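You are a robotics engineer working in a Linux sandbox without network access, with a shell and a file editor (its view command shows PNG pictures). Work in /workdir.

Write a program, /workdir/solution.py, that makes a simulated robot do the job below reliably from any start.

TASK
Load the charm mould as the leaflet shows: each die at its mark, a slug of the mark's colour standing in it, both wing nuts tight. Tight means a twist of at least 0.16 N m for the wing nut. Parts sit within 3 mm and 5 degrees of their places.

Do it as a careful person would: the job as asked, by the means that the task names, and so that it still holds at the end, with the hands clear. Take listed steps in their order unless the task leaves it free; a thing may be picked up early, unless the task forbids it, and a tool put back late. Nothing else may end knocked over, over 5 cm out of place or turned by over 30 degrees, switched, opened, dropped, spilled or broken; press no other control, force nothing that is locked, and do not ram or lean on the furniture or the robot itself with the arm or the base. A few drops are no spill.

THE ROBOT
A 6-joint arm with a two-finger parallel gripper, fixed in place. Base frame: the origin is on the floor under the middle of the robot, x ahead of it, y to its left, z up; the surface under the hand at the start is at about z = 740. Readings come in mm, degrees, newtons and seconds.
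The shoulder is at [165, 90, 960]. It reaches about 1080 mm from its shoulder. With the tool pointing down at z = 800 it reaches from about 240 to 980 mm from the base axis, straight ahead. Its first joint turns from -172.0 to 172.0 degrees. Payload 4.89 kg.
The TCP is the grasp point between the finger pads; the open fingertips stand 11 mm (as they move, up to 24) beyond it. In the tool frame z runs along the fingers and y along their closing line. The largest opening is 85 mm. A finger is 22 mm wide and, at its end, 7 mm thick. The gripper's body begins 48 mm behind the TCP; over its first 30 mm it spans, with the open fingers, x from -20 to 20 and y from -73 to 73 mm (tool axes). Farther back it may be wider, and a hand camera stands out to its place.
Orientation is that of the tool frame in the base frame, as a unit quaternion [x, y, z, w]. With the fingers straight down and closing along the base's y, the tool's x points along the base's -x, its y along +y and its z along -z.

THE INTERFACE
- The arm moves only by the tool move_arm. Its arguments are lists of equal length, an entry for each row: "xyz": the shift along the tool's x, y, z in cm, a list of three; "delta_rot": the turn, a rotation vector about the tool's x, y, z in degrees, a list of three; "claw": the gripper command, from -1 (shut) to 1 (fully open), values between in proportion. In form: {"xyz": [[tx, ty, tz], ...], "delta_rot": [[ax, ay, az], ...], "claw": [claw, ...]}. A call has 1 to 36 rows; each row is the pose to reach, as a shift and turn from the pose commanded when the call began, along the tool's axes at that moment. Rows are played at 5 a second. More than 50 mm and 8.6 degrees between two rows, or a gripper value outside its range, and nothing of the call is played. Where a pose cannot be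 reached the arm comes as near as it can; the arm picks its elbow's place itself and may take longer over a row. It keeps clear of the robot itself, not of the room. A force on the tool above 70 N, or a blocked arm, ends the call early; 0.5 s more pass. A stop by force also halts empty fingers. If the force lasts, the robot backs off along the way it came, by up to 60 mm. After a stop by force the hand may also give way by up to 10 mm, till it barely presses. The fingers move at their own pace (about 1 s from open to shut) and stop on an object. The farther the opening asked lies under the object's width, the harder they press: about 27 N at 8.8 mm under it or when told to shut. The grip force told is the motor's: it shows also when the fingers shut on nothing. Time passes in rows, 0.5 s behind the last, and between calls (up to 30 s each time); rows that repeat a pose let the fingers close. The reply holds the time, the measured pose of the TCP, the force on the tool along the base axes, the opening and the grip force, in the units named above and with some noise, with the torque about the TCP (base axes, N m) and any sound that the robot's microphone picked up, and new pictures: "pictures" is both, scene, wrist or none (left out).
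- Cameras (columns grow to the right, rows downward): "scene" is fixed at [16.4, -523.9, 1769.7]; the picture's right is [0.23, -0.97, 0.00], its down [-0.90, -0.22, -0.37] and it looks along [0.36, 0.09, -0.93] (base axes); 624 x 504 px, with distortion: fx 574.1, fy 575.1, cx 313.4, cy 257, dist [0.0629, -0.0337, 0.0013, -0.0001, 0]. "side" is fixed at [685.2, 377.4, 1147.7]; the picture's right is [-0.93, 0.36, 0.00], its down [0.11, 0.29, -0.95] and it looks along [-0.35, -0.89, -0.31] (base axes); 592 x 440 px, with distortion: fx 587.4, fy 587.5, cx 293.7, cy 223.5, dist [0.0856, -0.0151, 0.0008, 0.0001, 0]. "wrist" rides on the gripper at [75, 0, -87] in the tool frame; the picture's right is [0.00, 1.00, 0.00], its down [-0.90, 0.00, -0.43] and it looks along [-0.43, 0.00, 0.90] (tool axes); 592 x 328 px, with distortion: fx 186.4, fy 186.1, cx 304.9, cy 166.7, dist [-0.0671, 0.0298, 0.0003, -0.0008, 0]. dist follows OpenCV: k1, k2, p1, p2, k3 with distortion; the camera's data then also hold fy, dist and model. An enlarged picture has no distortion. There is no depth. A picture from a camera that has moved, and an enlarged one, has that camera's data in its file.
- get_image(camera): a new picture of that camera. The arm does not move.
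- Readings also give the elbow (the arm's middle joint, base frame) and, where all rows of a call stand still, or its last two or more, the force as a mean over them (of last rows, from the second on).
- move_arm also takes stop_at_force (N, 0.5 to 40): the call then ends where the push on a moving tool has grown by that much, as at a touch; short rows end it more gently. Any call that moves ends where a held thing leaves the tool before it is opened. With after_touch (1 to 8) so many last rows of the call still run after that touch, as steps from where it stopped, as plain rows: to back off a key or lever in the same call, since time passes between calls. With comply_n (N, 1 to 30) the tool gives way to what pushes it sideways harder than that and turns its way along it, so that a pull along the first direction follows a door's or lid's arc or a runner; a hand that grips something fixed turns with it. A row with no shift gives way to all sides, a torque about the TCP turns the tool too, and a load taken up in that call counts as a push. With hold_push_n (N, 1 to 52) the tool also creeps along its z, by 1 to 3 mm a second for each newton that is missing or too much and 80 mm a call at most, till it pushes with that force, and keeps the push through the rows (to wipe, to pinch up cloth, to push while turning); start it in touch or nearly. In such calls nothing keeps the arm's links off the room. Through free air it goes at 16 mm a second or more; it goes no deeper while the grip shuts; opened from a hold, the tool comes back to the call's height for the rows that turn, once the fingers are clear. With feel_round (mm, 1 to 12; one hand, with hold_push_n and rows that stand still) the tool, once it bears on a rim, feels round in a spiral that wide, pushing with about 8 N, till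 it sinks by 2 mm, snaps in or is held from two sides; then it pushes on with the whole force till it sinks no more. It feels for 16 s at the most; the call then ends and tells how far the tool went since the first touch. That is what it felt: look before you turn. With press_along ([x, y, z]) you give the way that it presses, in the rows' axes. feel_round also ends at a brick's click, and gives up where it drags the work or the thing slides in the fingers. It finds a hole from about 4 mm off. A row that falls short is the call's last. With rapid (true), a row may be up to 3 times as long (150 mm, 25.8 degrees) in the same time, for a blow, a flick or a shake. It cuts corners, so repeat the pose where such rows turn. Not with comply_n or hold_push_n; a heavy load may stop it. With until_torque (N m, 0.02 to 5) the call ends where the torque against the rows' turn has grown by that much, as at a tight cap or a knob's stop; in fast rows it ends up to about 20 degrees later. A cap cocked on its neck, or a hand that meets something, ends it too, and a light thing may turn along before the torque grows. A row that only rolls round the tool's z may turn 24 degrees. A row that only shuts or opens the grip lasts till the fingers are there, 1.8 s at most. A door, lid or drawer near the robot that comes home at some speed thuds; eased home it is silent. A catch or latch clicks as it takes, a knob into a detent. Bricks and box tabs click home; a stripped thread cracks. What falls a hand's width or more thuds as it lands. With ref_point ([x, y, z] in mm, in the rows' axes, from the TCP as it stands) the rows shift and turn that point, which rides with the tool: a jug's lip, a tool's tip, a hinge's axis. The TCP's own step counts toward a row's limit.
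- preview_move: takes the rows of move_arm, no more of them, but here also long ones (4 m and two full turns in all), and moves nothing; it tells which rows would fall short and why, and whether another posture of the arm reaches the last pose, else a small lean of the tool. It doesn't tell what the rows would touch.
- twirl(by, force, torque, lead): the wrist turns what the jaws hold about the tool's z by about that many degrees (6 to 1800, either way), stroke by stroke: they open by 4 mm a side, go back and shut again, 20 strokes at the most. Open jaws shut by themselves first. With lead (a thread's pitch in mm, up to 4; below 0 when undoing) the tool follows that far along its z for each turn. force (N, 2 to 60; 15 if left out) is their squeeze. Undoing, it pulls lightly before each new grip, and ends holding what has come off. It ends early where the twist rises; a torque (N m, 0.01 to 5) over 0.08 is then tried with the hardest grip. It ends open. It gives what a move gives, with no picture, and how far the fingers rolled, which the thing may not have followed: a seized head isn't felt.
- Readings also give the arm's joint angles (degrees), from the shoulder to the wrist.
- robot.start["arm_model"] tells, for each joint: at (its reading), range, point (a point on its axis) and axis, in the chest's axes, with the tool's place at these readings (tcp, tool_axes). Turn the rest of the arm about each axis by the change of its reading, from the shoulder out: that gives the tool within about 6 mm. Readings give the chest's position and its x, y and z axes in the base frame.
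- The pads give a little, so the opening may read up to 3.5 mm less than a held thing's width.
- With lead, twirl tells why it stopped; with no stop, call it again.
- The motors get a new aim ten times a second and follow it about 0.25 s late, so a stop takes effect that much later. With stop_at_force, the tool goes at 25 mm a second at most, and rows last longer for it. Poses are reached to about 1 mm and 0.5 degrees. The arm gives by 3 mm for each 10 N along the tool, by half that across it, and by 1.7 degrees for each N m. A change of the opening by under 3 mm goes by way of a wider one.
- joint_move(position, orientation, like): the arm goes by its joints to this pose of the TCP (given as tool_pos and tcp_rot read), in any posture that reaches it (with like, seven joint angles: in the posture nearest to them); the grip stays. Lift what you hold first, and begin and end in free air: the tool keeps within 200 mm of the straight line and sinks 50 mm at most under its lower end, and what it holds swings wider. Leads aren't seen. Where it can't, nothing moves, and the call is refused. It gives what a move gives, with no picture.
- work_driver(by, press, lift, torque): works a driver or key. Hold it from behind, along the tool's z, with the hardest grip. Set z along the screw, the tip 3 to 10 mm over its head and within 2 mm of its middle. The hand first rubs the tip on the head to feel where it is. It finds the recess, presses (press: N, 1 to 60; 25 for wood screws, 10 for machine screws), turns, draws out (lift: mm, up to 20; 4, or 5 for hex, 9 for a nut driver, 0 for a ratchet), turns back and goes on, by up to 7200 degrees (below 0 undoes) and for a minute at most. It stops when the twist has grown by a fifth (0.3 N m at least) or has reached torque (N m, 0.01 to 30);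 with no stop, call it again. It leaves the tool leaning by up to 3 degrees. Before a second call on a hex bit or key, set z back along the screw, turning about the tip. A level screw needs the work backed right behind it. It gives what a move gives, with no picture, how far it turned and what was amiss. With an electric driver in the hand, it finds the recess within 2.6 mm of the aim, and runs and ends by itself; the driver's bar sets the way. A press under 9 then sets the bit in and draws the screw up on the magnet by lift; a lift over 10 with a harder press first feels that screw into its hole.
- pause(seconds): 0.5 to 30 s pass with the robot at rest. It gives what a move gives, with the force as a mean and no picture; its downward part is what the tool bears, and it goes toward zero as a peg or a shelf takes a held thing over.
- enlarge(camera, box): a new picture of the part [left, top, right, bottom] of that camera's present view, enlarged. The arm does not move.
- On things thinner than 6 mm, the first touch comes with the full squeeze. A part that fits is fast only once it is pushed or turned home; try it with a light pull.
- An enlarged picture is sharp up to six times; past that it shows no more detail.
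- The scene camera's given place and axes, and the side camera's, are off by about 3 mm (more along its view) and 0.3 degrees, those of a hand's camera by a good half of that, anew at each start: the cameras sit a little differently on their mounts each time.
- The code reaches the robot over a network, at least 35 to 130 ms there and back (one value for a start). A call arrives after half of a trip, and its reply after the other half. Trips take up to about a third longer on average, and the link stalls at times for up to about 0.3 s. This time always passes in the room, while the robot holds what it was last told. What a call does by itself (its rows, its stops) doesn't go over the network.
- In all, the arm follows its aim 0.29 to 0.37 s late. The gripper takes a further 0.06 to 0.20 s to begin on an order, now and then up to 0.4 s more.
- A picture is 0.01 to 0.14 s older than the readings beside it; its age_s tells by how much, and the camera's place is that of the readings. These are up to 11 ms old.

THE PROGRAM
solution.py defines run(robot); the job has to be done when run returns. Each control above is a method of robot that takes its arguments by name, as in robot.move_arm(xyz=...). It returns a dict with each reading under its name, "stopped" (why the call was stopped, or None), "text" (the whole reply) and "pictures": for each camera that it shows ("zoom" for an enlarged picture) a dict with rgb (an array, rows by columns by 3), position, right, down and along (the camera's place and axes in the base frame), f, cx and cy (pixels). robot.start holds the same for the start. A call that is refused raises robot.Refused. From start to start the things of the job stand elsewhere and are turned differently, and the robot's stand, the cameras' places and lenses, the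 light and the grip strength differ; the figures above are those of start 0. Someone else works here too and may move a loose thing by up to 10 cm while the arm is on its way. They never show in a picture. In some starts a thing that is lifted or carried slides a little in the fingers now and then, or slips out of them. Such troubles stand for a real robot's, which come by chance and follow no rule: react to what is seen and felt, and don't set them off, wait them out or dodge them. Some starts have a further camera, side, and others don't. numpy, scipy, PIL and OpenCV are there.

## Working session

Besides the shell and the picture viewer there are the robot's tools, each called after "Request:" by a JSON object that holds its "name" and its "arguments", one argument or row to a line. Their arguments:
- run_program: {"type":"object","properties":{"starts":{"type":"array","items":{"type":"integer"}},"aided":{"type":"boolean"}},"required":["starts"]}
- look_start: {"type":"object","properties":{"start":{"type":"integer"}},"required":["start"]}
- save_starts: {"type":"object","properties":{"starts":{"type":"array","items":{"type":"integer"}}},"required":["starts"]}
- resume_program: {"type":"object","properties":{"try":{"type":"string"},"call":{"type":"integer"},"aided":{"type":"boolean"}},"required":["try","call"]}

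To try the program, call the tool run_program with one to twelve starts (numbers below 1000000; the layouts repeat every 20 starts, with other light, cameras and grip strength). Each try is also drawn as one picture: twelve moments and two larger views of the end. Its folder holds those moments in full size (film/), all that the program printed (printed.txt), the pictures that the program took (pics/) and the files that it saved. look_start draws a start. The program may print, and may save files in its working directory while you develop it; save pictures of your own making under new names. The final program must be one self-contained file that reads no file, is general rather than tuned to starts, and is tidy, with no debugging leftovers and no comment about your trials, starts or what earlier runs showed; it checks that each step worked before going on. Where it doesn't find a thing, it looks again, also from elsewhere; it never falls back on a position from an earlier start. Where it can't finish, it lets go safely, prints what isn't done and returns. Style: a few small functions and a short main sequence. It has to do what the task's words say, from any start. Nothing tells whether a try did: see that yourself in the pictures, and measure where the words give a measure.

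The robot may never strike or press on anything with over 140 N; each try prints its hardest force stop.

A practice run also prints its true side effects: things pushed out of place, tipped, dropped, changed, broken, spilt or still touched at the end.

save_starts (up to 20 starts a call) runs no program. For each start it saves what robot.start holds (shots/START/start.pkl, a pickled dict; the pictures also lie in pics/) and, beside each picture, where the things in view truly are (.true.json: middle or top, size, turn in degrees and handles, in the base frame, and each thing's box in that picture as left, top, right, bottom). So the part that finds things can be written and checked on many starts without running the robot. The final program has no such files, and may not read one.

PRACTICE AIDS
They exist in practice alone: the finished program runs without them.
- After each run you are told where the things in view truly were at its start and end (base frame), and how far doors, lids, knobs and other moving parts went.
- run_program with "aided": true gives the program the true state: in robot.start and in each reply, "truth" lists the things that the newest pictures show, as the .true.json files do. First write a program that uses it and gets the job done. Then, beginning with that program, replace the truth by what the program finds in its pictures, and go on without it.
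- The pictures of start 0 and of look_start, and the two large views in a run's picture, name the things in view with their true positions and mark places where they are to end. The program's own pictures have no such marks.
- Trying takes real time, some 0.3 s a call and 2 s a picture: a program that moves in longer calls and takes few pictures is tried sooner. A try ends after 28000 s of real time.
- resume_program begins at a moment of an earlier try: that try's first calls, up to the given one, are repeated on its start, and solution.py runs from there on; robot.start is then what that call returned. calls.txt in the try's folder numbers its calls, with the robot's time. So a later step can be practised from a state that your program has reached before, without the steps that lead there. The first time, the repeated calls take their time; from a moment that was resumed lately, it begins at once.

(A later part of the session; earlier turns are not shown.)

```bash
cd /workdir && ls && wc -l src/*.py core.py && cat build.sh && cat src/1_geometry.py src/2_sight.py
```

```text
__pycache__
build.sh
closeups.pkl
collect.py
core.py
core_v1.py
dev.py
devrun.py
devsol.py
ed.py
ev.py
exp2.py
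exp2sol.py
exp3.py
exp_drop.py
find0.py
geo.py
hooks.py
log.txt
mont.py
moulds3.pkl
mounts.pkl
mounts2.pkl
mounts3.pkl
pics
rep.py
res.py
runs
shots
sight.py
solution.py
src
src_v2
start0
t1.py
t10.py
t11.py
t12.py
t13.py
t14.py
t15.py
t16.py
t17.py
t18.py
t2.py
t20.py
t21.py
t22.py
t23.py
t24.pk
t24.py
t25.py
t26.py
t27.pk
t27.py
t28.py
t29.py
t3.py
t30.py
t31.py
t32.pk
t32.py
t33.py
t4.py
t5.py
t6.py
t7.py
t8.py
t9.py
tl.py
truth0.py
v
   124 src/1_geometry.py
   214 src/2_sight.py
   154 src/3_arm.py
   249 src/4_find.py
   280 src/5_handle.py
  1021 core.py
  2042 total
cd /workdir; cat src/[0-9]*.py > core.py
"""Load the charm mould: dies, slugs, press bar, springs and wing nuts, all found with the hand camera."""
import itertools

import cv2
import numpy as np
from scipy.optimize import least_squares
from scipy.spatial.transform import Rotation

TABLE = 740.0
TRAVEL = TABLE + 185


class Problem(Exception):
    """A step that did not work."""


# ---------------------------------------------------------------- poses: 4 x 4, mm and degrees

def frame(x=0, y=0, z=0, rx=0, ry=0, rz=0):
    pose = np.eye(4)
    pose[:3, :3] = Rotation.from_rotvec([rx, ry, rz], degrees=True).as_matrix()
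    pose[:3, 3] = x, y, z
    return pose


def apply(pose, points):
    return np.asarray(points, float) @ pose[:3, :3].T + pose[:3, 3]


def inv(pose):
    return np.linalg.inv(pose)


def turn_of(pose):
    return Rotation.from_matrix(pose[:3, :3]).as_rotvec(degrees=True)


def yaw_of(pose):
    return np.degrees(np.arctan2(pose[1, 0], pose[0, 0]))


def wrap(angle, period=360):
    return (angle + period / 2) % period - period / 2


def apart(a, b):
    return np.linalg.norm(a[:3, 3] - b[:3, 3])


def at_height(pose, z):
    return frame(z=z - pose[2, 3]) @ pose


def downward(x=0, y=0, z=0, yaw=0, pitch=0):
    """A tool pose with the fingers down and the camera towards yaw."""
    return frame(x, y, z, rz=yaw) @ frame(rx=180) @ frame(ry=pitch)


# ---------------------------------------------------------------- the things' shapes, as a camera sees them

def polar(radii, z, x=0, y=0):
    a = np.linspace(0, 2 * np.pi, len(radii), endpoint=False)
    return np.column_stack([x + radii * np.cos(a), y + radii * np.sin(a), np.full(len(a), z)])


def ring(diameter, z, x=0, y=0):
    return polar(np.full(36, diameter / 2), z, x, y)


def oblong(length, width, corner, z, x=0, y=0):
    a = np.radians([q + k for q in (0, 90, 180, 270) for k in (1, 30, 60, 89)])
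    way = np.column_stack([np.cos(a), np.sin(a)])
    xy = np.sign(way) * [length / 2 - corner, width / 2 - corner] + corner * way + [x, y]
    return np.column_stack([xy, np.full(len(a), z)])


class Kind:
    """A shape of convex solids and flat loops (counter-clockwise from outside) that repeats every period."""

    def __init__(self, solids, loops, period):
        self.solids, self.loops, self.period = [np.vstack(s) for s in solids], loops, period
        self.points = np.vstack(self.solids + loops)
        self.height = self.points[:, 2].max()
        self.radius = np.hypot(*self.points[:, :2].T).max()

    def toppled(self, period, turn):
        """The same shape after that turn, lying on its side with its foot towards x."""
        points = apply(turn, self.points)
        turn = frame(-(points[:, 0].min() + points[:, 0].max()) / 2, 0, -points[:, 2].min()) @ turn
        foot = self.loops[0][::-1] * [1, 1, 0]
        return Kind([[apply(turn, s)] for s in self.solids], [apply(turn, k) for k in self.loops + [foot]], period)


FIGURES = {  # the radius of each die's cavity, every 6 degrees
    'flower': np.array([18.2, 18.2, 17.7, 16.7, 15.2, 13.1, 9.8, 13.0, 14.7, 15.9, 16.8, 17.3, 17.3, 17.1, 16.5,
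                        15.6, 14.3, 12.9, 9.7, 13.1, 14.9, 16.2, 17.0, 17.5, 17.5, 17.3, 16.6, 15.8, 14.4, 12.6,
                        9.4, 12.5, 14.1, 15.4, 16.1, 16.7, 17.0, 17.1, 16.8, 16.2, 14.9, 13.2, 9.8, 13.1, 14.5,
                        15.5, 16.1, 16.5, 16.6, 16.5, 16.2, 15.5, 14.4, 12.8, 9.9, 12.9, 14.9, 16.2, 17.3, 17.9]),
    'star': np.array([18.5, 16.0, 13.7, 11.7, 10.2, 9.5, 9.2, 9.3, 9.9, 11.1, 12.8, 15.2, 17.6, 15.1, 12.8,
                      11.1, 9.9, 9.3, 9.2, 9.5, 10.2, 11.5, 13.2, 15.6, 17.8, 15.4, 12.9, 11.2, 9.9, 9.1,
                      8.9, 9.1, 9.7, 10.9, 12.7, 15.0, 17.2, 14.9, 12.8, 11.3, 10.1, 9.5, 9.3, 9.4, 9.8,
                      11.0, 12.6, 14.5, 16.8, 14.5, 12.5, 10.8, 9.7, 9.1, 9.0, 9.3, 10.0, 11.3, 13.3, 15.8]),
    'heart': np.array([15.3, 15.5, 16.0, 16.5, 17.1, 17.6, 17.9, 18.0, 18.0, 17.6, 17.0, 15.9, 14.4, 11.9, 9.4,
                       8.4, 9.3, 12.2, 14.7, 16.4, 17.4, 17.9, 18.1, 18.0, 17.7, 17.1, 16.5, 15.9, 15.3, 14.9,
                       14.7, 14.6, 14.4, 14.3, 14.2, 14.3, 14.4, 14.6, 14.9, 15.2, 15.6, 16.2, 16.9, 17.6, 18.0,
                       17.9, 17.2, 16.3, 15.4, 14.8, 14.6, 14.5, 14.7, 14.8, 14.9, 14.9, 15.0, 15.0, 15.1, 15.2]),
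}
POCKETS, STUDS, MIDLINE, STUD_TOP = (-56, 0, 56), (-100, 100), 7, 104
MARKS = np.array([(x, -26.9, 20) for x in POCKETS])
WING = np.array([(5.9, 8.2), (11.4, 18.5), (16.4, 19.4), (18.5, 17.4), (19.4, 12.8), (12.3, 3.4), (8, 2.2)])

DIES = {name: Kind([[oblong(41.5, 41.5, 1.7, 0), oblong(41.7, 41.7, 1.7, 22)]],
                   [oblong(41.7, 41.7, 1.7, 22), polar(radii, 22)], 360) for name, radii in FIGURES.items()}
SLUG = Kind([[ring(12.6, 0), ring(13.75, 0.8), ring(13.75, 21.2), ring(12.6, 22)]], [ring(13.5, 21.7)], 0)
SPRING = Kind([[ring(19.7, 0), ring(19.9, 25)]], [ring(19.9, 25), ring(9.4, 25)], 0)
BAR = Kind([[oblong(227, 35.4, 3, 6), oblong(227, 35.4, 3, 18)]],
           [oblong(227, 35.4, 3, 18)] + [ring(8.3, 18, x) for x in STUDS], 180)
NUT = Kind([[ring(16.1, 0), ring(16.6, 8.3)]]
           + [[np.insert(WING * [side, 1], 1, y, axis=1) for y in (-1.6, 1.6)] for side in (-1, 1)],
           [ring(16.6, 8.3), ring(8.2, 8.3)], 180)
MOULD = Kind([], [oblong(231, 75, 3, 20)] + [oblong(45, 45, 1, 20, x, MIDLINE) for x in POCKETS]
             + [oblong(32, 19.6, 2, 20, x, y) for x, y, _ in MARKS], 360)


# ---------------------------------------------------------------- pictures

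def tint_of(light):
    """Red and blue against green, as a complex number. light holds the three in logarithms."""
    return (light[..., [0, 2]] - light[..., [1]]) @ [1, 1j]


def usual_tint(tint, guess):
    """The most frequent tint near the guess."""
    for spread in (0.06, 0.04):
        near = tint[np.abs(tint - guess) < spread]
        guess = np.median(near.real) + 1j * np.median(near.imag) if len(near) > tint.size / 25 else guess
    return guess


class View:
    """An enlarged picture of the hand camera. mount corrects the camera's given place; table is the table's tint."""

    def __init__(self, picture, mount, table):
        self.given = np.eye(4)
        self.given[:3] = np.column_stack([picture[k] for k in ('right', 'down', 'along', 'position')])
        self.mount, self.f = mount, picture['f']
        self.centre = np.array([picture['cx'], picture['cy']]) - 0.5
        self.light = np.log(cv2.GaussianBlur(np.float32(picture['rgb']), (0, 0), 0.8) + 8)
        self.size, tint = np.array(self.light.shape[1::-1]), tint_of(self.light)
        tint -= usual_tint(tint[::4, ::4], table)
        plain = np.abs(tint) < 0.08
        sheen = cv2.blur(np.dstack([tint.real * plain, tint.imag * plain, plain + 0.02]), (61, 61))
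        self.tint = np.complex64(tint - sheen[..., :2] @ [1, 1j] / sheen[..., 2])

    @property
    def eye(self):
        return (self.given @ self.mount)[:3, 3]

    def project(self, points):
        seen = apply(inv(self.given @ self.mount), points)
        return self.centre + self.f * seen[..., :2] / np.maximum(seen[..., 2:], 1e-3)

    def shows(self, pixels):
        return np.all((pixels >= 2) & (pixels < self.size - 2), axis=-1)

    def grain(self, pose):
        """Millimetres for each pixel at that place."""
        return np.linalg.norm(self.eye - pose[:3, 3]) / self.f

    def coloured(self, colour):
        """Where the tint, counted from the table's, has this hue and strength."""
        hue, spread, least, most = colour
        return np.float32((np.abs(wrap(np.angle(self.tint, deg=True) - hue)) < spread)
                          & (np.abs(self.tint) > least) & (np.abs(self.tint) < most))

    def busy(self):
        """Where the picture shows something other than the bare table."""
        edges = cv2.morphologyEx(self.light[..., 1], cv2.MORPH_GRADIENT, np.ones((3, 3))) > 0.16
        return np.float32(edges | (np.abs(self.tint) > 0.06))

    def covered(self, solids, margin=0):
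        """Where the picture shows these convex solids, with so many pixels around them."""
        mask = np.zeros(self.tint.shape, np.uint8)
        for solid in solids:
            cv2.fillConvexPoly(mask, cv2.convexHull(np.int32(np.rint(np.clip(self.project(solid), -9999, 9999)))), 1)
        return cv2.dilate(mask, np.ones((2 * round(margin) + 1,) * 2)) > 0

    def flatten(self, image, plane, half, grain):
        """The image laid on the plane's xy out to half each way, what of it the view shows, and its scale."""
        steps = np.arange(-round(half / grain), round(half / grain) + 1) * grain
        pixels = self.project(apply(plane, np.dstack([*np.meshgrid(steps, steps), np.zeros((len(steps),) * 2)])))
        return sample(image, pixels), self.shows(pixels), steps


def sample(image, pixels):
    pixels = np.float32(np.clip(pixels, -9, 9999))
    return cv2.remap(image, pixels[..., 0], pixels[..., 1], cv2.INTER_LINEAR, borderMode=cv2.BORDER_REPLICATE)


def outline(kind, pose, view):
    """Points on the edges that the view should show, and the edges' directions, in the thing's frame."""
    def pixels(points):
        return np.float32(view.project(apply(pose, points)))

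    hulls = [s[cv2.convexHull(pixels(s), returnPoints=False)[:, 0]] for s in kind.solids]
    loops = [loop for loop in kind.loops if cv2.contourArea(pixels(loop), oriented=True) < 0]
    step, points, ways = max(0.8, kind.radius / 40), [], []
    for n, loop in enumerate(hulls + loops):
        way = np.roll(loop, -1, axis=0) - loop
        length = np.linalg.norm(way, axis=1) + 1e-9
        along = np.arange(step / 2, length.sum(), step)
        k = np.searchsorted(np.cumsum(length), along)
        at = loop[k] + way[k] * (1 - (np.cumsum(length)[k] - along) / length[k])[:, None]
        free = np.ones(len(at), bool)
        for m, hull in enumerate(hulls):
            if m != (n if n < len(hulls) else 0):
                corners = pixels(hull) @ [1, 1j]
                side = ((pixels(at) @ [1, 1j])[:, None] - corners) * np.conj(np.roll(corners, -1) - corners)
                free &= np.any(side.imag < 0, axis=1)
        points.append(at[free])
        ways.append((way / length[:, None])[k][free])
    return np.vstack(points), np.vstack(ways)


def find_edges(kind, pose, view, reach):
    """For each point of the outline: the best edge across it within reach, and how clear that edge is."""
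    points, ways = outline(kind, pose, view)
    at = view.project(apply(pose, points))
    way = view.project(apply(pose, points + 0.1 * ways)) - at
    way /= np.linalg.norm(way, axis=1, keepdims=True) + 1e-9
    across = way[:, ::-1] * [1, -1]
    span = max(reach / view.grain(pose), 2)
    steps = np.arange(-np.ceil(span) - 2, np.ceil(span) + 2.1, 0.5)
    line = at[:, None] + steps[:, None] * across[:, None]
    profile = np.mean([sample(view.light, line + k * way[:, None]) for k in (-1.5, 0, 1.5)], axis=0)
    slope, steps = np.linalg.norm(profile[:, 4:] - profile[:, :-4], axis=2), steps[2:-2]
    peak = np.pad((slope[:, 1:-1] >= slope[:, :-2]) & (slope[:, 1:-1] >= slope[:, 2:]), [(0, 0), (1, 1)])
    clear = peak * slope ** 2 / (slope ** 2 + 0.06 ** 2) * view.shows(at)[:, None]
    best = np.argmax(clear * slope ** 0.25 * np.exp(-(steps / span) ** 2), axis=1).clip(1, len(steps) - 2)
    rows = np.arange(len(at))
    before, top, after = (slope[rows, best + k] for k in (-1, 0, 1))
    shift = steps[best] + np.clip(0.25 * (after - before) / (2 * top - before - after + 1e-6), -0.5, 0.5)
    return points, at + shift[:, None] * across, across * view.grain(pose), clear[rows, best]


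def fit(kind, pose, views, freedom, axes=np.eye(4), reaches=(2.5, 1.5, 0.8, 0.6)):
    """Lay the outline on the pictures' edges, with so much freedom along and about the axes.

    Gives the pose and the share of the outline that is found.
    """
    pivot = axes.copy()
    pivot[:3, 3] = apply(pose, [0, 0, kind.height / 2])
    basis = np.diag(freedom)[:, np.flatnonzero(freedom)]

    def moved(x):
        return pivot @ frame(*basis @ x) @ inv(pivot) @ pose

    def misfit(x):
        return np.concatenate([np.sum((view.project(apply(moved(x), points)) - found) * across, axis=1)
                               for view, (points, found, across, _) in zip(views, edges)])

    x, grain = np.zeros(basis.shape[1]), np.mean([view.grain(pose) for view in views])
    for reach in reaches:
        edges = [find_edges(kind, moved(x), view, reach) for view in views]
        clear, error = np.concatenate([e[3] for e in edges]), misfit(x)
        slope = np.column_stack([misfit(x + 1e-3 * e) - error for e in np.eye(len(x))]) / 1e-3
        step, loose = np.zeros(len(x)), max(reach / 3, grain / 2)
        for _ in range(8):
            weight = clear / (1 + ((error + slope @ step) / loose) ** 2) / (3 * loose) ** 2
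            step = -np.linalg.solve(slope.T * weight @ slope + np.eye(len(x)), slope.T * weight @ error + x)
        x = x + step
    return moved(x), np.mean(clear * np.exp(-(misfit(x) / max(0.45, 0.8 * grain)) ** 2))


def search(kind, poses, view, reach, grain):
    """Slide each of the poses sideways by up to reach. Gives the one whose outline meets the most edges."""
    plane = frame(*apply(poses[0], [0, 0, kind.height]))
    eye, drawings = apply(inv(plane), view.eye), []
    for pose in poses:
        points, ways = outline(kind, pose, view)
        ends = apply(inv(plane) @ pose, [points, points + 0.1 * ways]) - eye
        ends = eye[:2] - ends[..., :2] * eye[2] / ends[..., 2:]
        drawings.append((np.rint(ends[0] / grain).astype(int), np.exp(2j * np.angle((ends[1] - ends[0]) @ [1, 1j]))))
    half = max(np.abs(cells).max() for cells, _ in drawings)
    soft = cv2.GaussianBlur(view.light, (0, 0), 0.5 * grain / view.grain(plane))
    flat, shown, steps = view.flatten(soft, plane, half * grain + reach, grain)
    slope = (cv2.Sobel(flat, -1, 0, 1) - 1j * cv2.Sobel(flat, -1, 1, 0)) / 4
    field = np.sum(slope ** 2, axis=2) / (np.sum(np.abs(slope) ** 2, axis=2) + 0.08 ** 2) * shown
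    field = cv2.GaussianBlur(np.float32(np.dstack([field.real, field.imag])), (0, 0), 0.8)
    found = []
    for pose, (cells, way) in zip(poses, drawings):
        pattern = np.zeros((2 * half + 1, 2 * half + 1, 2), np.float32)
        np.add.at(pattern, (cells[:, 1] + half, cells[:, 0] + half), np.column_stack([way.real, way.imag]) / len(way))
        _, top, _, (u, v) = cv2.minMaxLoc(cv2.matchTemplate(field, pattern, cv2.TM_CCORR))
        found.append((top, frame(steps[u + half], steps[v + half]) @ pose))
    return max(found, key=lambda f: f[0])[1]


def contrast(view, colour, kind, pose):
    """How much more of that colour there is within the thing's outline than around it, from -1 to 1."""
    inside, near, far = (view.covered([apply(pose, solid) for solid in kind.solids], mm / view.grain(pose))
                         for mm in (0, 1.5, 5))
    coloured, glare, around = view.coloured(colour) > 0, view.light.max(axis=2) > np.log(255), far & ~near
    return np.sum((coloured | glare) & inside) / (inside.sum() + 1) - np.sum(coloured & around) / (around.sum() + 1)


def blobs(view, colour, size, height, count):
    """The middles of the clearest patches of that colour and about that size, at this height."""
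    ahead = view.given[:3, 2] - 0.3 * view.given[:3, 1]
    plane = frame(*(view.eye + ahead * (height - view.eye[2]) / ahead[2]))
    flat, shown, steps = view.flatten(view.coloured(colour), plane, 1.2 * (view.eye[2] - height), 2)
    inner, outer = (cv2.GaussianBlur(flat * shown, (0, 0), k * size / 2) for k in (0.3, 0.8))
    score = inner - outer
    v, u = np.nonzero((score >= cv2.dilate(score, np.ones((size, size)))) & (score > 0.1))
    order = np.argsort(-score[v, u])[:count]
    return apply(plane, np.column_stack([steps[u], steps[v], 0 * u]))[order]


def read_mark(view, place):
    """The middle of the mark near that place in the picture, its figure and its hue; None if it isn't seen."""
    flat, shown, steps = view.flatten(view.light, place, 14, 0.2)
    light, middle = np.exp(flat).min(axis=2), len(steps) // 2
    ink = np.uint8(light < 0.55 * light[middle, middle] + 0.45 * np.percentile(light, 80))
    _, labels, stats, centres = cv2.connectedComponentsWithStats(ink)
    n = labels[middle, middle]
    if n == 0 or not 55 < stats[n, 4] * 0.2 ** 2 < 230 or not shown[labels == n].all():
        return None

    def overlap(name):
        scale = np.sqrt(stats[n, 4] * 0.2 ** 2 / np.pi / np.mean(FIGURES[name] ** 2))
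        drawn = cv2.fillPoly(np.zeros(ink.shape, np.uint8),
                             [np.int32(np.rint(polar(scale * FIGURES[name], 0)[:, :2] / 0.2 + centres[n]))], 1)
        return np.sum(drawn & (labels == n)) / np.sum(drawn | (labels == n))

    pixel = view.project(apply(place, [*(steps[0] + 0.2 * centres[n]), 0]))
    return pixel, max(FIGURES, key=overlap), np.angle(view.tint[round(pixel[1]), round(pixel[0])], deg=True)
```

```bash
cd /workdir && cat src/3_arm.py src/4_find.py
```

```text
# ---------------------------------------------------------------- the arm

SHOULDER = np.array([60, 0, 960])
CAMERA = frame(75, 0, -87.2) @ frame(ry=-25.5) @ frame(rz=90)


def posture(tool):
    """The first and the last joint's angles at this pose, and how far the arm is stretched (817 at most)."""
    wrist = apply(tool, [0, 0, -242]) - SHOULDER
    swing = np.arctan2(wrist[1], wrist[0]) - np.arcsin(min(1, 133.3 / np.hypot(*wrist[:2])))
    side = np.array([-np.sin(swing), np.cos(swing), 0])
    ahead = np.cross(tool[:3, 2], side)
    stretch = np.linalg.norm(wrist - 133.3 * side - 100 * ahead / np.linalg.norm(ahead))
    return np.degrees(swing), wrap(np.degrees(swing) + 180 - yaw_of(tool)), stretch


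def within_reach(tool):
    """The pose, moved in or out along its radius till the arm has it with ease."""
    out = (tool[:2, 3] - SHOULDER[:2]) / np.linalg.norm(tool[:2, 3] - SHOULDER[:2])
    tool = frame(*out * max(0, 330 - out @ (tool[:2, 3] - SHOULDER[:2]))) @ tool
    for _ in range(6):
        tool = frame(*-out * max(0, posture(tool)[2] - 795)) @ tool
    return tool


def fingertip(gap):
    """How far the fingers reach beyond the TCP at this opening."""
    return 24.3 - 57.15 + np.sqrt(57.15 ** 2 - (gap / 2 - 6.2) ** 2)


def hand_points(gap):
    """Points that fill the fingers, the gripper and its camera with a margin, and what a touch of each costs."""
    half, tip, points = gap / 2, fingertip(gap), []
    for z in [*np.arange(tip + 1, tip - 16, -4), *np.arange(tip - 22, -80, -10)]:
        low = z > tip - 16
        outer = np.interp(z, [-50, tip - 38, tip - 22, tip - 10, tip], [76, half + 30, half + 17, half + 13, half + 9])
        xs = np.linspace(-12.5, 12.5, 7) if low else np.linspace(-22, 22, 5) * (0.7 if z > -40 else 1)
        ys = np.linspace(half if z > -40 else 5, outer, 4 if z > -40 else 7)
        points += [(x, side * y, z, 0.25 if low else 0.05) for x in xs for y in ys for side in (-1, 1)]
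    points += [(x, y, z, 0.03) for x in range(-62, 105, 11) for y in range(-33, 34, 11) for z in (-76, -110)]
    points += [(*point, 0.01) for z in range(-130, -250, -20) for point in polar(np.full(12, 52), z)]
    return np.array(points)[:, :3], np.array(points)[:, 3]


class Hand:
    """The robot's tool: its moves, its readings and its camera."""

    def __init__(self, robot):
        self.robot, self.lens, self.gap = robot, robot.start['pictures']['wrist'], 85
        self.mount, self.table, self.offsets, self.reply, self.load = np.eye(4), 0, [], robot.start, None
        self.note(self.lens)

    def note(self, picture):
        """Learn the constant offset between the places told for the camera and for the tool."""
        turn = Rotation.from_quat(self.reply['tcp_rot'])
        self.offsets.append(picture['position'] - turn.apply(CAMERA[:3, 3]) - np.array(self.reply['tool_pos']))

    @property
    def pose(self):
        return frame(*np.mean(self.offsets, axis=0) + self.reply['tool_pos'],
                     *Rotation.from_quat(self.reply['tcp_rot']).as_rotvec(degrees=True))

    @property
    def width(self):
        return self.reply['finger_gap']

    def play(self, rows, **stops):
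        """Play poses given from the tool's own. True if the call ran to its end."""
        try:
            self.reply = self.robot.move_arm(xyz=[(row[:3, 3] / 10).tolist() for row in rows],
                                             delta_rot=[turn_of(row).tolist() for row in rows],
                                             claw=[self.gap / 42.5 - 1] * len(rows), **stops)
        except self.robot.Refused as refusal:
            raise Problem(f'a move was refused: {refusal}') from refusal
        if self.load and self.width < self.gap + 1.5:
            self.grip(self.load.grip.width + 10)
            raise Problem('it slipped out of the fingers')
        return not self.reply['stopped']

    def move(self, goal, step=40, rest=0, **stops):
        """Go straight to the pose, turning the way that the last joint allows. True if nothing stopped it."""
        start = self.pose
        swing, roll, _ = np.subtract(posture(goal), posture(start))
        lean = turn_of(inv(start) @ frame(rz=roll - swing) @ goal)
        count = int(max(apart(start, goal) / step, (abs(swing - roll) + np.linalg.norm(lean)) / 8)) + 1
        path = [start]
        for share in [*np.arange(1, count + 1) / count] + [1] * rest:
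            path.append(frame(rz=(swing - roll) * share) @ start @ frame(0, 0, 0, *lean * share))
            path[-1][:3, 3] = start[:3, 3] + (goal[:3, 3] - start[:3, 3]) * share
        return all(self.play(inv(path[k]) @ path[k + 1:k + 21], **stops) for k in range(0, len(path) - 1, 20))

    def settle(self, goal, within=1.0):
        """Work off what a move has left between the tool and the pose, in mm and degrees."""
        for _ in range(6):
            miss = inv(goal) @ self.pose
            there = np.hypot(*miss[:2, 3]) < within and abs(miss[2, 3]) < 1 and np.abs(turn_of(miss)).max() < within
            if there or not self.move(goal, stop_at_force=8):
                return

    def rise(self, height=TRAVEL):
        if self.pose[2, 3] < height - 5:
            self.move(frame(z=20) @ self.pose, step=10)
            self.move(within_reach(at_height(self.pose, height)))

    def travel(self, goal):
        """Go up, across above everything on the table, and stop at or over the pose."""
        self.rise()
        if not self.move(within_reach(at_height(goal, max(goal[2, 3], TRAVEL))), step=20 if self.load else 40, rest=1):
            raise Problem('the arm was stopped on its way')

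    def descend(self, goal, within=1.0):
        """Come down to the pose from above, stopping at a touch."""
        free = self.move(goal, step=15, stop_at_force=8)
        if apart(self.pose, goal) > (6 if free else 2.5):
            raise Problem('the hand met something on its way down')
        if free:
            self.settle(goal, within)

    def grip(self, gap):
        self.gap, self.load = gap, None
        self.play([np.eye(4)] * 2)

    def press(self, force, **search):
        """Sink straight down till the hand pushes with that force."""
        self.play([np.eye(4)] * 2, hold_push_n=force, press_along=(-self.pose[2, :3]).tolist(), **search)

    def roll(self, angle, sink=0, step=15, **stops):
        """Turn clockwise about the fingers. True if nothing stopped it."""
        count = int(abs(angle) / step) + 1
        return self.play([frame(z=sink * k / count, rz=angle * k / count) for k in range(1, count + 1)], **stops)

    def feel(self):
        """The force on the tool at rest, and the twist about the vertical."""
        self.reply = self.robot.pause(seconds=0.5)
        return np.array([*self.reply['mean force'], self.reply['wrist_torque'][2]])

    def look(self, points=None):
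        """A picture of these points, or else of all that lies before the fingers."""
        size, centre = np.array(self.lens['rgb'].shape[1::-1]), np.array([self.lens['cx'], self.lens['cy']])
        seen = np.array([[-0.94, -0.87, 1], [0.94, 0.17, 1]])
        if points is not None:
            seen = apply(inv(self.pose @ CAMERA @ self.mount), points)
        pixels = np.clip(centre + self.lens['f'] * seen[:, :2] / np.maximum(seen[:, 2:], 1), 0, size)
        half = size * np.clip(np.max(np.ptp(pixels, axis=0) / size), 1 / 6, 1) / 2
        middle = np.clip((pixels.min(axis=0) + pixels.max(axis=0)) / 2, half, size - half)
        box = np.rint(np.r_[middle - half, middle + half]).astype(int).tolist()
        picture = self.robot.enlarge(camera='wrist', box=box)['pictures']['zoom']
        self.note(picture)
        return View(picture, self.mount, self.table)

    def look_at(self, kind, pose, margin):
        return self.look(apply(pose, kind.points[:, None] + margin * np.vstack([np.eye(3), -np.eye(3)])).reshape(-1, 3))


# ---------------------------------------------------------------- the parts and the workplace

class Grip:
    """A way to take a part: the tool's yaws on it, its width there and the fingertips' height.

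    cost ranks the grips, fits tells if the part can go to its seat in it, and swing stands a lying part up.
    """

    def __init__(self, yaws, width, tips, cost=0, fits=True, shift=0, swing=0, pitches=None):
        self.yaws, self.width, self.tips, self.cost = yaws, width, tips, cost
        self.fits, self.shift, self.swing = fits, shift, swing
        self.pitches = pitches or ((40,) if swing else (0, -15, 15, -28, 28))

    def tool(self, yaw, pitch):
        """The tool's pose in the part's frame."""
        slant = np.radians(pitch)
        beyond = (6 - 11 * abs(np.sin(slant))) / np.cos(slant)
        return (downward(0, 0, self.tips + 6, yaw) @ frame(self.shift, ry=pitch)
                @ frame(z=beyond - fingertip(self.width)))


ALONG, ACROSS, AROUND = (0, 180), (90, 270), range(0, 360, 15)
FALLEN_SLUG, FALLEN_SPRING = (kind.toppled(180, frame(ry=-90)) for kind in (SLUG, SPRING))
FLIPPED_DIE = Kind([[oblong(41.7, 41.7, 1.7, z) for z in (0, 22)]], [oblong(41.7, 41.7, 1.7, 22)], 90)
FALLEN_DIE = Kind([[oblong(21.6, 42, 0.5, z) for z in (0.5, 41.4)]],  # a groove runs nearer to its top
                  [oblong(14.8, 42, 0.5, 41.6, 3.4), oblong(6, 42, 0.5, 41.6, -7.8)], 360)
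PUNCHES = [ring(33, 17, x) for x in POCKETS]
FLIPPED_BAR = Kind([[oblong(226.6, 35.1, 3, z) for z in (0, 12)]],
                   [oblong(226.6, 35.1, 3, 12), *PUNCHES] + [ring(8.3, 12, x) for x in STUDS], 180)
BLANKS = {BAR: Kind([], PUNCHES, 0), FLIPPED_DIE: Kind([], [ring(27, 22)], 0)}  # where these show no edges
FALLEN_NUTS = [NUT.toppled(360, frame(ry=-90) @ frame(rz=90 + roll)) for roll in (0, -17, 17)]
BY_ITS_END = Grip(ALONG, 36, 1.5, 0, False, 96, pitches=(0,))
GRIPS = {
    **{die: [Grip(ALONG, 42, 9), Grip(ALONG, 42, 15, 1), Grip(ACROSS, 42, 9, 3, False), Grip(ACROSS, 42, 15, 3, False)]
       for die in DIES.values()},
    SLUG: [Grip(AROUND, 14, 9), Grip(AROUND, 14, 15, 1.5)],
    BAR: [Grip(ALONG, 36, 4, shift=6), Grip(ALONG, 36, 4, 4, False, 50), Grip(ALONG, 36, 14, 6, False)],
    SPRING: [Grip(AROUND, 20, 7), Grip(AROUND, 20, 15, 1)],
    NUT: [Grip(ALONG, 4, 10.7), Grip(ACROSS, 39, 6, 4, False)],
    FLIPPED_DIE: [Grip(ALONG + ACROSS, 42, 5, 0, False, 0, -75), Grip(ALONG + ACROSS, 42, 9, 9, False)],
    FALLEN_DIE: [Grip((0,), 42, 10, 0, False, 2, -75), Grip(ALONG, 42, 20, 9, False)],
    FLIPPED_BAR: [BY_ITS_END, Grip(ALONG, 36, 3, 9, False)],
    FALLEN_SLUG: [Grip(ALONG, 14, 2, 0, False, 3, -75), Grip(ALONG, 14, 2, 9, False)],
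    FALLEN_SPRING: [Grip(ALONG, 20, 2, 0, False, 3, -75), Grip(ALONG, 20, 2, 9, False)],
    **{nut: [Grip((0,), 38, 1, 0, False, 5, -75), Grip(ALONG, 38, 1, 9, False)] for nut in FALLEN_NUTS},
}


class Part:
    """A part of the job: its shapes, upright first, its colour and size, its seat and the height where it enters."""

    def __init__(self, name, kinds, colour, size, seat, entry):
        self.name, self.kinds, self.kind, self.colour, self.size = name, kinds, kinds[0], colour, size
        self.seat, self.entry, self.seated, self.attempts, self.tried = seat, entry, False, 0, []
        self.least = 0.66 if self.kind is NUT else 0.78  # the score of a sighting that can be believed


def list_parts(marks):
    """The parts in the leaflet's order, given each mark's figure and hue."""
    pockets, studs = list(zip(POCKETS, marks)), list(zip(STUDS, ('left', 'right')))
    return ([Part(f'{figure} die', [DIES[figure], FLIPPED_DIE, FALLEN_DIE], (-68, 20, 0.3, 2), 34,
                  frame(x, MIDLINE, 14), 20)
             for x, (figure, _) in pockets]
            + [Part(f'slug for the {figure}', [SLUG, FALLEN_SLUG], (hue, 17, 0.25, 2), 16, frame(x, MIDLINE, 30), 36)
               for x, (figure, hue) in pockets]
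            + [Part('press bar', [BAR, FLIPPED_BAR], (115, 35, 0.08, 0.3), 36, frame(0, MIDLINE, 52), STUD_TOP - 6)]
            + [Part(f'{side} spring', [SPRING, FALLEN_SPRING], (122, 20, 0.55, 3), 20, frame(x, MIDLINE, 70), STUD_TOP)
               for x, side in studs]
            + [Part(f'{side} wing nut', [NUT, *FALLEN_NUTS], (110, 45, 0.05, 0.3), 16, frame(x, MIDLINE, 103, rz=-5), 104)
               for x, side in studs])


class Bench:
    """What is known of the workplace: the mould's pose, the parts, and the overviews so far."""

    def __init__(self, hand):
        self.hand, self.mould, self.parts, self.views = hand, None, [], []
        self.stations = [(-150, 110), (-150, -90), (230, -90), (230, 110)]

    def overview(self, tool):
        self.hand.travel(tool)
        self.views.append(self.hand.look())
        return self.views[-1]

    def survey(self):
        """Look the table over afresh."""
        self.views = []
        for x, y in self.stations[::-1]:
            self.overview(self.mould @ downward(x, y, 290, -90))

    def boxes(self):
        """The boxes, in the mould's frame, that it fills with its holder, its studs and the parts on it."""
        seated = [apply(part.seat, part.kind.points) for part in self.parts if part.seated]
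        return np.array([[(-116, -38, 0), (116, 38, 20)], [(-141, 0, 0), (141, 54, 12)],
                         [(-141, -54, 0), (-95, 54, 12)], [(95, -54, 0), (141, 54, 12)]]
                        + [[(x - 9, MIDLINE - 9, 0), (x + 9, MIDLINE + 9, STUD_TOP)] for x in STUDS]
                        + [[points.min(axis=0), points.max(axis=0)] for points in seated])

    def in_mould(self, points):
        local = apply(inv(self.mould), points)
        return np.any([np.all((local > low - 2) & (local < high + 2), axis=-1) for low, high in self.boxes()], axis=0)

    def places(self, view, spot):
        """Where a part that the view shows at this spot may rest: on the bare table, or on top of one of the boxes."""
        around = view.project(spot + np.vstack([ring(d, TABLE - spot[2]) for d in (70, 100)]))
        bare = np.mean(sample(view.busy(), around[None])) < 0.75
        for low, high in [*self.boxes()] + [np.array([(-999, -999, 0), (999, 999, 0)])] * int(bare):
            point = spot + (view.eye - spot) * high[2] / (view.eye - spot)[2]
            if np.all(np.abs(apply(inv(self.mould), point) - (low + high) / 2)[:2] < (high - low)[:2] / 2 + 2):
                if high[2] < 75 and not self.in_mould(point):
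                    yield frame(*point[:2], TABLE + high[2])

    def clutter(self, points, weights, known=()):
        """How badly each set of points lies in things: in the mould, or where no overview shows bare table behind."""
        corners = [apply(self.mould, list(itertools.product(*box.T))) for box in self.boxes()]
        doubt, cleared = np.full(points.shape[:-1], 0.2), np.zeros(points.shape[:-1], bool)
        for view in self.views:
            pixels = view.project(points)
            state = sample(view.busy() * (1 - 0.5 * view.covered([*corners, *known], 3)), pixels)
            shown = view.shows(pixels)
            cleared |= shown & (state < 0.25)
            doubt = np.where(shown & (state > 0.75), 1, np.where(shown & ((state < 0.25) | (doubt < 1)), 0, doubt))
        solid = self.in_mould(points) | (points[..., 2] < TABLE - 1)
        return np.sum(np.where(solid, 0.6, weights * doubt * np.where(cleared, 0.03, 1)), axis=1)


# ---------------------------------------------------------------- finding things

def align(mould, views, mount_freedom=(0,) * 6):
    """The mould's pose, and the camera's mount, that bring the marks to where the views show them."""
    seen = [(view, mark, read_mark(view, mould @ frame(*mark))) for view in views for mark in MARKS]
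    seen = [(view, mark, reading[0]) for view, mark, reading in seen if reading]
    if len(seen) < 2 * len(views):
        return mould
    mount = views[0].mount

    def moved(x):
        for view in views:
            view.mount = mount @ frame(*x[4:] * mount_freedom)
        return mould @ frame(5 * x[0], 5 * x[1], x[2] * any(mount_freedom), rz=2 * x[3])

    def misfit(x):
        pose = moved(x)
        return np.r_[x, np.ravel([(view.project(apply(pose, mark)) - pixel) * view.grain(pose) / 0.1
                                  for view, mark, pixel in seen])]

    return moved(least_squares(misfit, np.zeros(10), loss='soft_l1', f_scale=2).x)


def find_mould(bench):
    """Look from above where the scene camera points, then around that place, till the mould is seen."""
    scene = bench.hand.robot.start['pictures']['scene']
    aim = np.array(scene['position']) + np.array(scene['along']) * (TABLE - scene['position'][2]) / scene['along'][2]
    bench.hand.rise(TABLE + 310)
    for turn in (0, -20, 20, -40, 40, -60, 60):
        spot = apply(frame(rz=turn), aim)
        view = bench.overview(downward(*spot[:2], TABLE + 310, np.degrees(np.arctan2(spot[1], spot[0])) + 180))
        guess = search(MOULD, [frame(*spot, rz=yaw) for yaw in range(0, 360, 4)], view, 260, 2.5)
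        mould, score = fit(MOULD, guess, [view], [5, 5, 0, 0, 0, 3], reaches=(5, 3, 2, 1))
        if score > 0.45 and sum(bool(read_mark(view, mould @ frame(*mark))) for mark in MARKS) >= 2:
            around = view.project(apply(mould, ring(320, 0)))
            bench.hand.table = tint_of(np.median(sample(view.light, around[None, view.shows(around)])[0], axis=0))
            return mould
    raise Problem('the mould was not found')


def calibrate(bench):
    """View the marks from several sides to learn how the camera sits. Gives each mark's figure and hue."""
    hand, views = bench.hand, []
    for yaw, pitch, height in [(-90, 0, 150), (-90, 25, 170), (0, 0, 200), (0, 0, 80), (180, 0, 80)]:
        tool = bench.mould @ downward(*MARKS[1], yaw, pitch) @ frame(z=-height)
        hand.travel(tool)
        hand.move(tool, rest=2)
        views.append(hand.look(apply(bench.mould, oblong(150, 40, 1, 20, *MARKS[1, :2]))))
    for _ in range(2):
        bench.mould = align(bench.mould, views, (2, 2, 2.5, 0.2, 0.2, 0.2))
    for thing in [hand, *bench.views]:
        thing.mount = views[0].mount
    for view in views:
        readings = [read_mark(view, bench.mould @ frame(*mark)) for mark in MARKS]
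        if all(readings) and {figure for _, figure, _ in readings} == set(FIGURES):
            return [reading[1:] for reading in readings]
    raise Problem('the marks cannot be read')


def locate(part, kind, guess, view, reach):
    """A score for the part being near the guess in this shape, the shape, and its pose."""
    grain = max(view.grain(guess), kind.radius / 50, 0.5)
    yaws = np.arange(0, kind.period or 1, np.clip(170 * grain / kind.radius, 2.5, 10))
    pose = search(kind, [guess @ frame(rz=yaw) for yaw in yaws], view, reach, grain)
    pose, score = fit(kind, pose, [view], [3, 3, 0, 0, 0, 5 * bool(kind.period)])
    if kind in DIES.values():
        score = min(score, fit(Kind([], kind.loops[1:], 360), pose, [view], [0.2, 0.2, 0, 0, 0, 0], reaches=[1])[1])
    if kind in BLANKS:
        score -= 1.5 * max(0, np.mean(find_edges(BLANKS[kind], pose, view, 5)[3]) - 0.5)
    unusual = int(kind is not part.kind) + int(pose[2, 3] > TABLE + 5)
    return score + 0.3 * contrast(view, part.colour, kind, pose) - 0.08 * unusual, kind, pose


def best(sightings):
    return max(sightings, key=lambda sighting: sighting[0], default=(0, None, None))


def look_closely(hand, part, kinds, guess):
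    """The part's best score, shape and pose in an enlarged picture of that place."""
    view = hand.look_at(kinds[0], guess, 12)
    return best(locate(part, kind, guess, view, 12) for kind in kinds)


def candidates(bench, part, view):
    """The likeliest poses for the part in an overview."""
    guesses = [best(locate(part, kind, place, view, max(10, kind.radius - 15)) for kind in part.kinds)
               for spot in blobs(view, part.colour, part.size, TABLE + 0.6 * part.kind.height, 8)
               for place in bench.places(view, spot)]
    return [pose for score, _, pose in sorted(guesses, key=lambda guess: -guess[0])
            if score > 0.5 and not bench.in_mould(apply(pose, [0, 0, 10]))][:3]


def find(bench, part):
    """Go the rounds of the overviews, ever wider, till a close look shows the part. Gives its shape and pose."""
    bench.hand.gap = 85
    for spread, yaw in [(1, -90), (0.5, -30), (1.3, -150), (1.3, None)]:
        seen = []
        for x, y in list(bench.stations):
            aim = (yaw, 0) if yaw else (np.degrees(np.arctan2(y, x)), 25)
            view = bench.overview(bench.mould @ downward(x * spread, min(y * spread, 110), 290, *aim))
            for guess in candidates(bench, part, view):
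                seen.append(look_closely(bench.hand, part, part.kinds, guess))
                if seen[-1][0] > part.least + 0.12:
                    bench.stations.sort(key=lambda station: station != (x, y))
                    return seen[-1][1:]
        if best(seen)[0] > part.least:
            return best(seen)[1:]
    raise Problem(f'the {part.name} was not found')


def visit_mould(bench):
    """Bring the camera over the mould and note where it now lies."""
    bench.hand.travel(bench.mould @ downward(0, 0, 185, -90))
    bench.mould = align(bench.mould, [bench.hand.look(apply(bench.mould, oblong(150, 40, 1, 20, *MARKS[1, :2])))])


def is_seated(bench, part):
    seat = bench.mould @ part.seat
    view = bench.hand.look_at(part.kind, seat, 8)
    pose, score = fit(part.kind, seat, [view], [1.5, 1.5, 0, 0, 0, bool(part.kind.period)])
    return score > 0.48 and apart(pose, seat) < (2 if part.kind is SLUG else 2.5)
```

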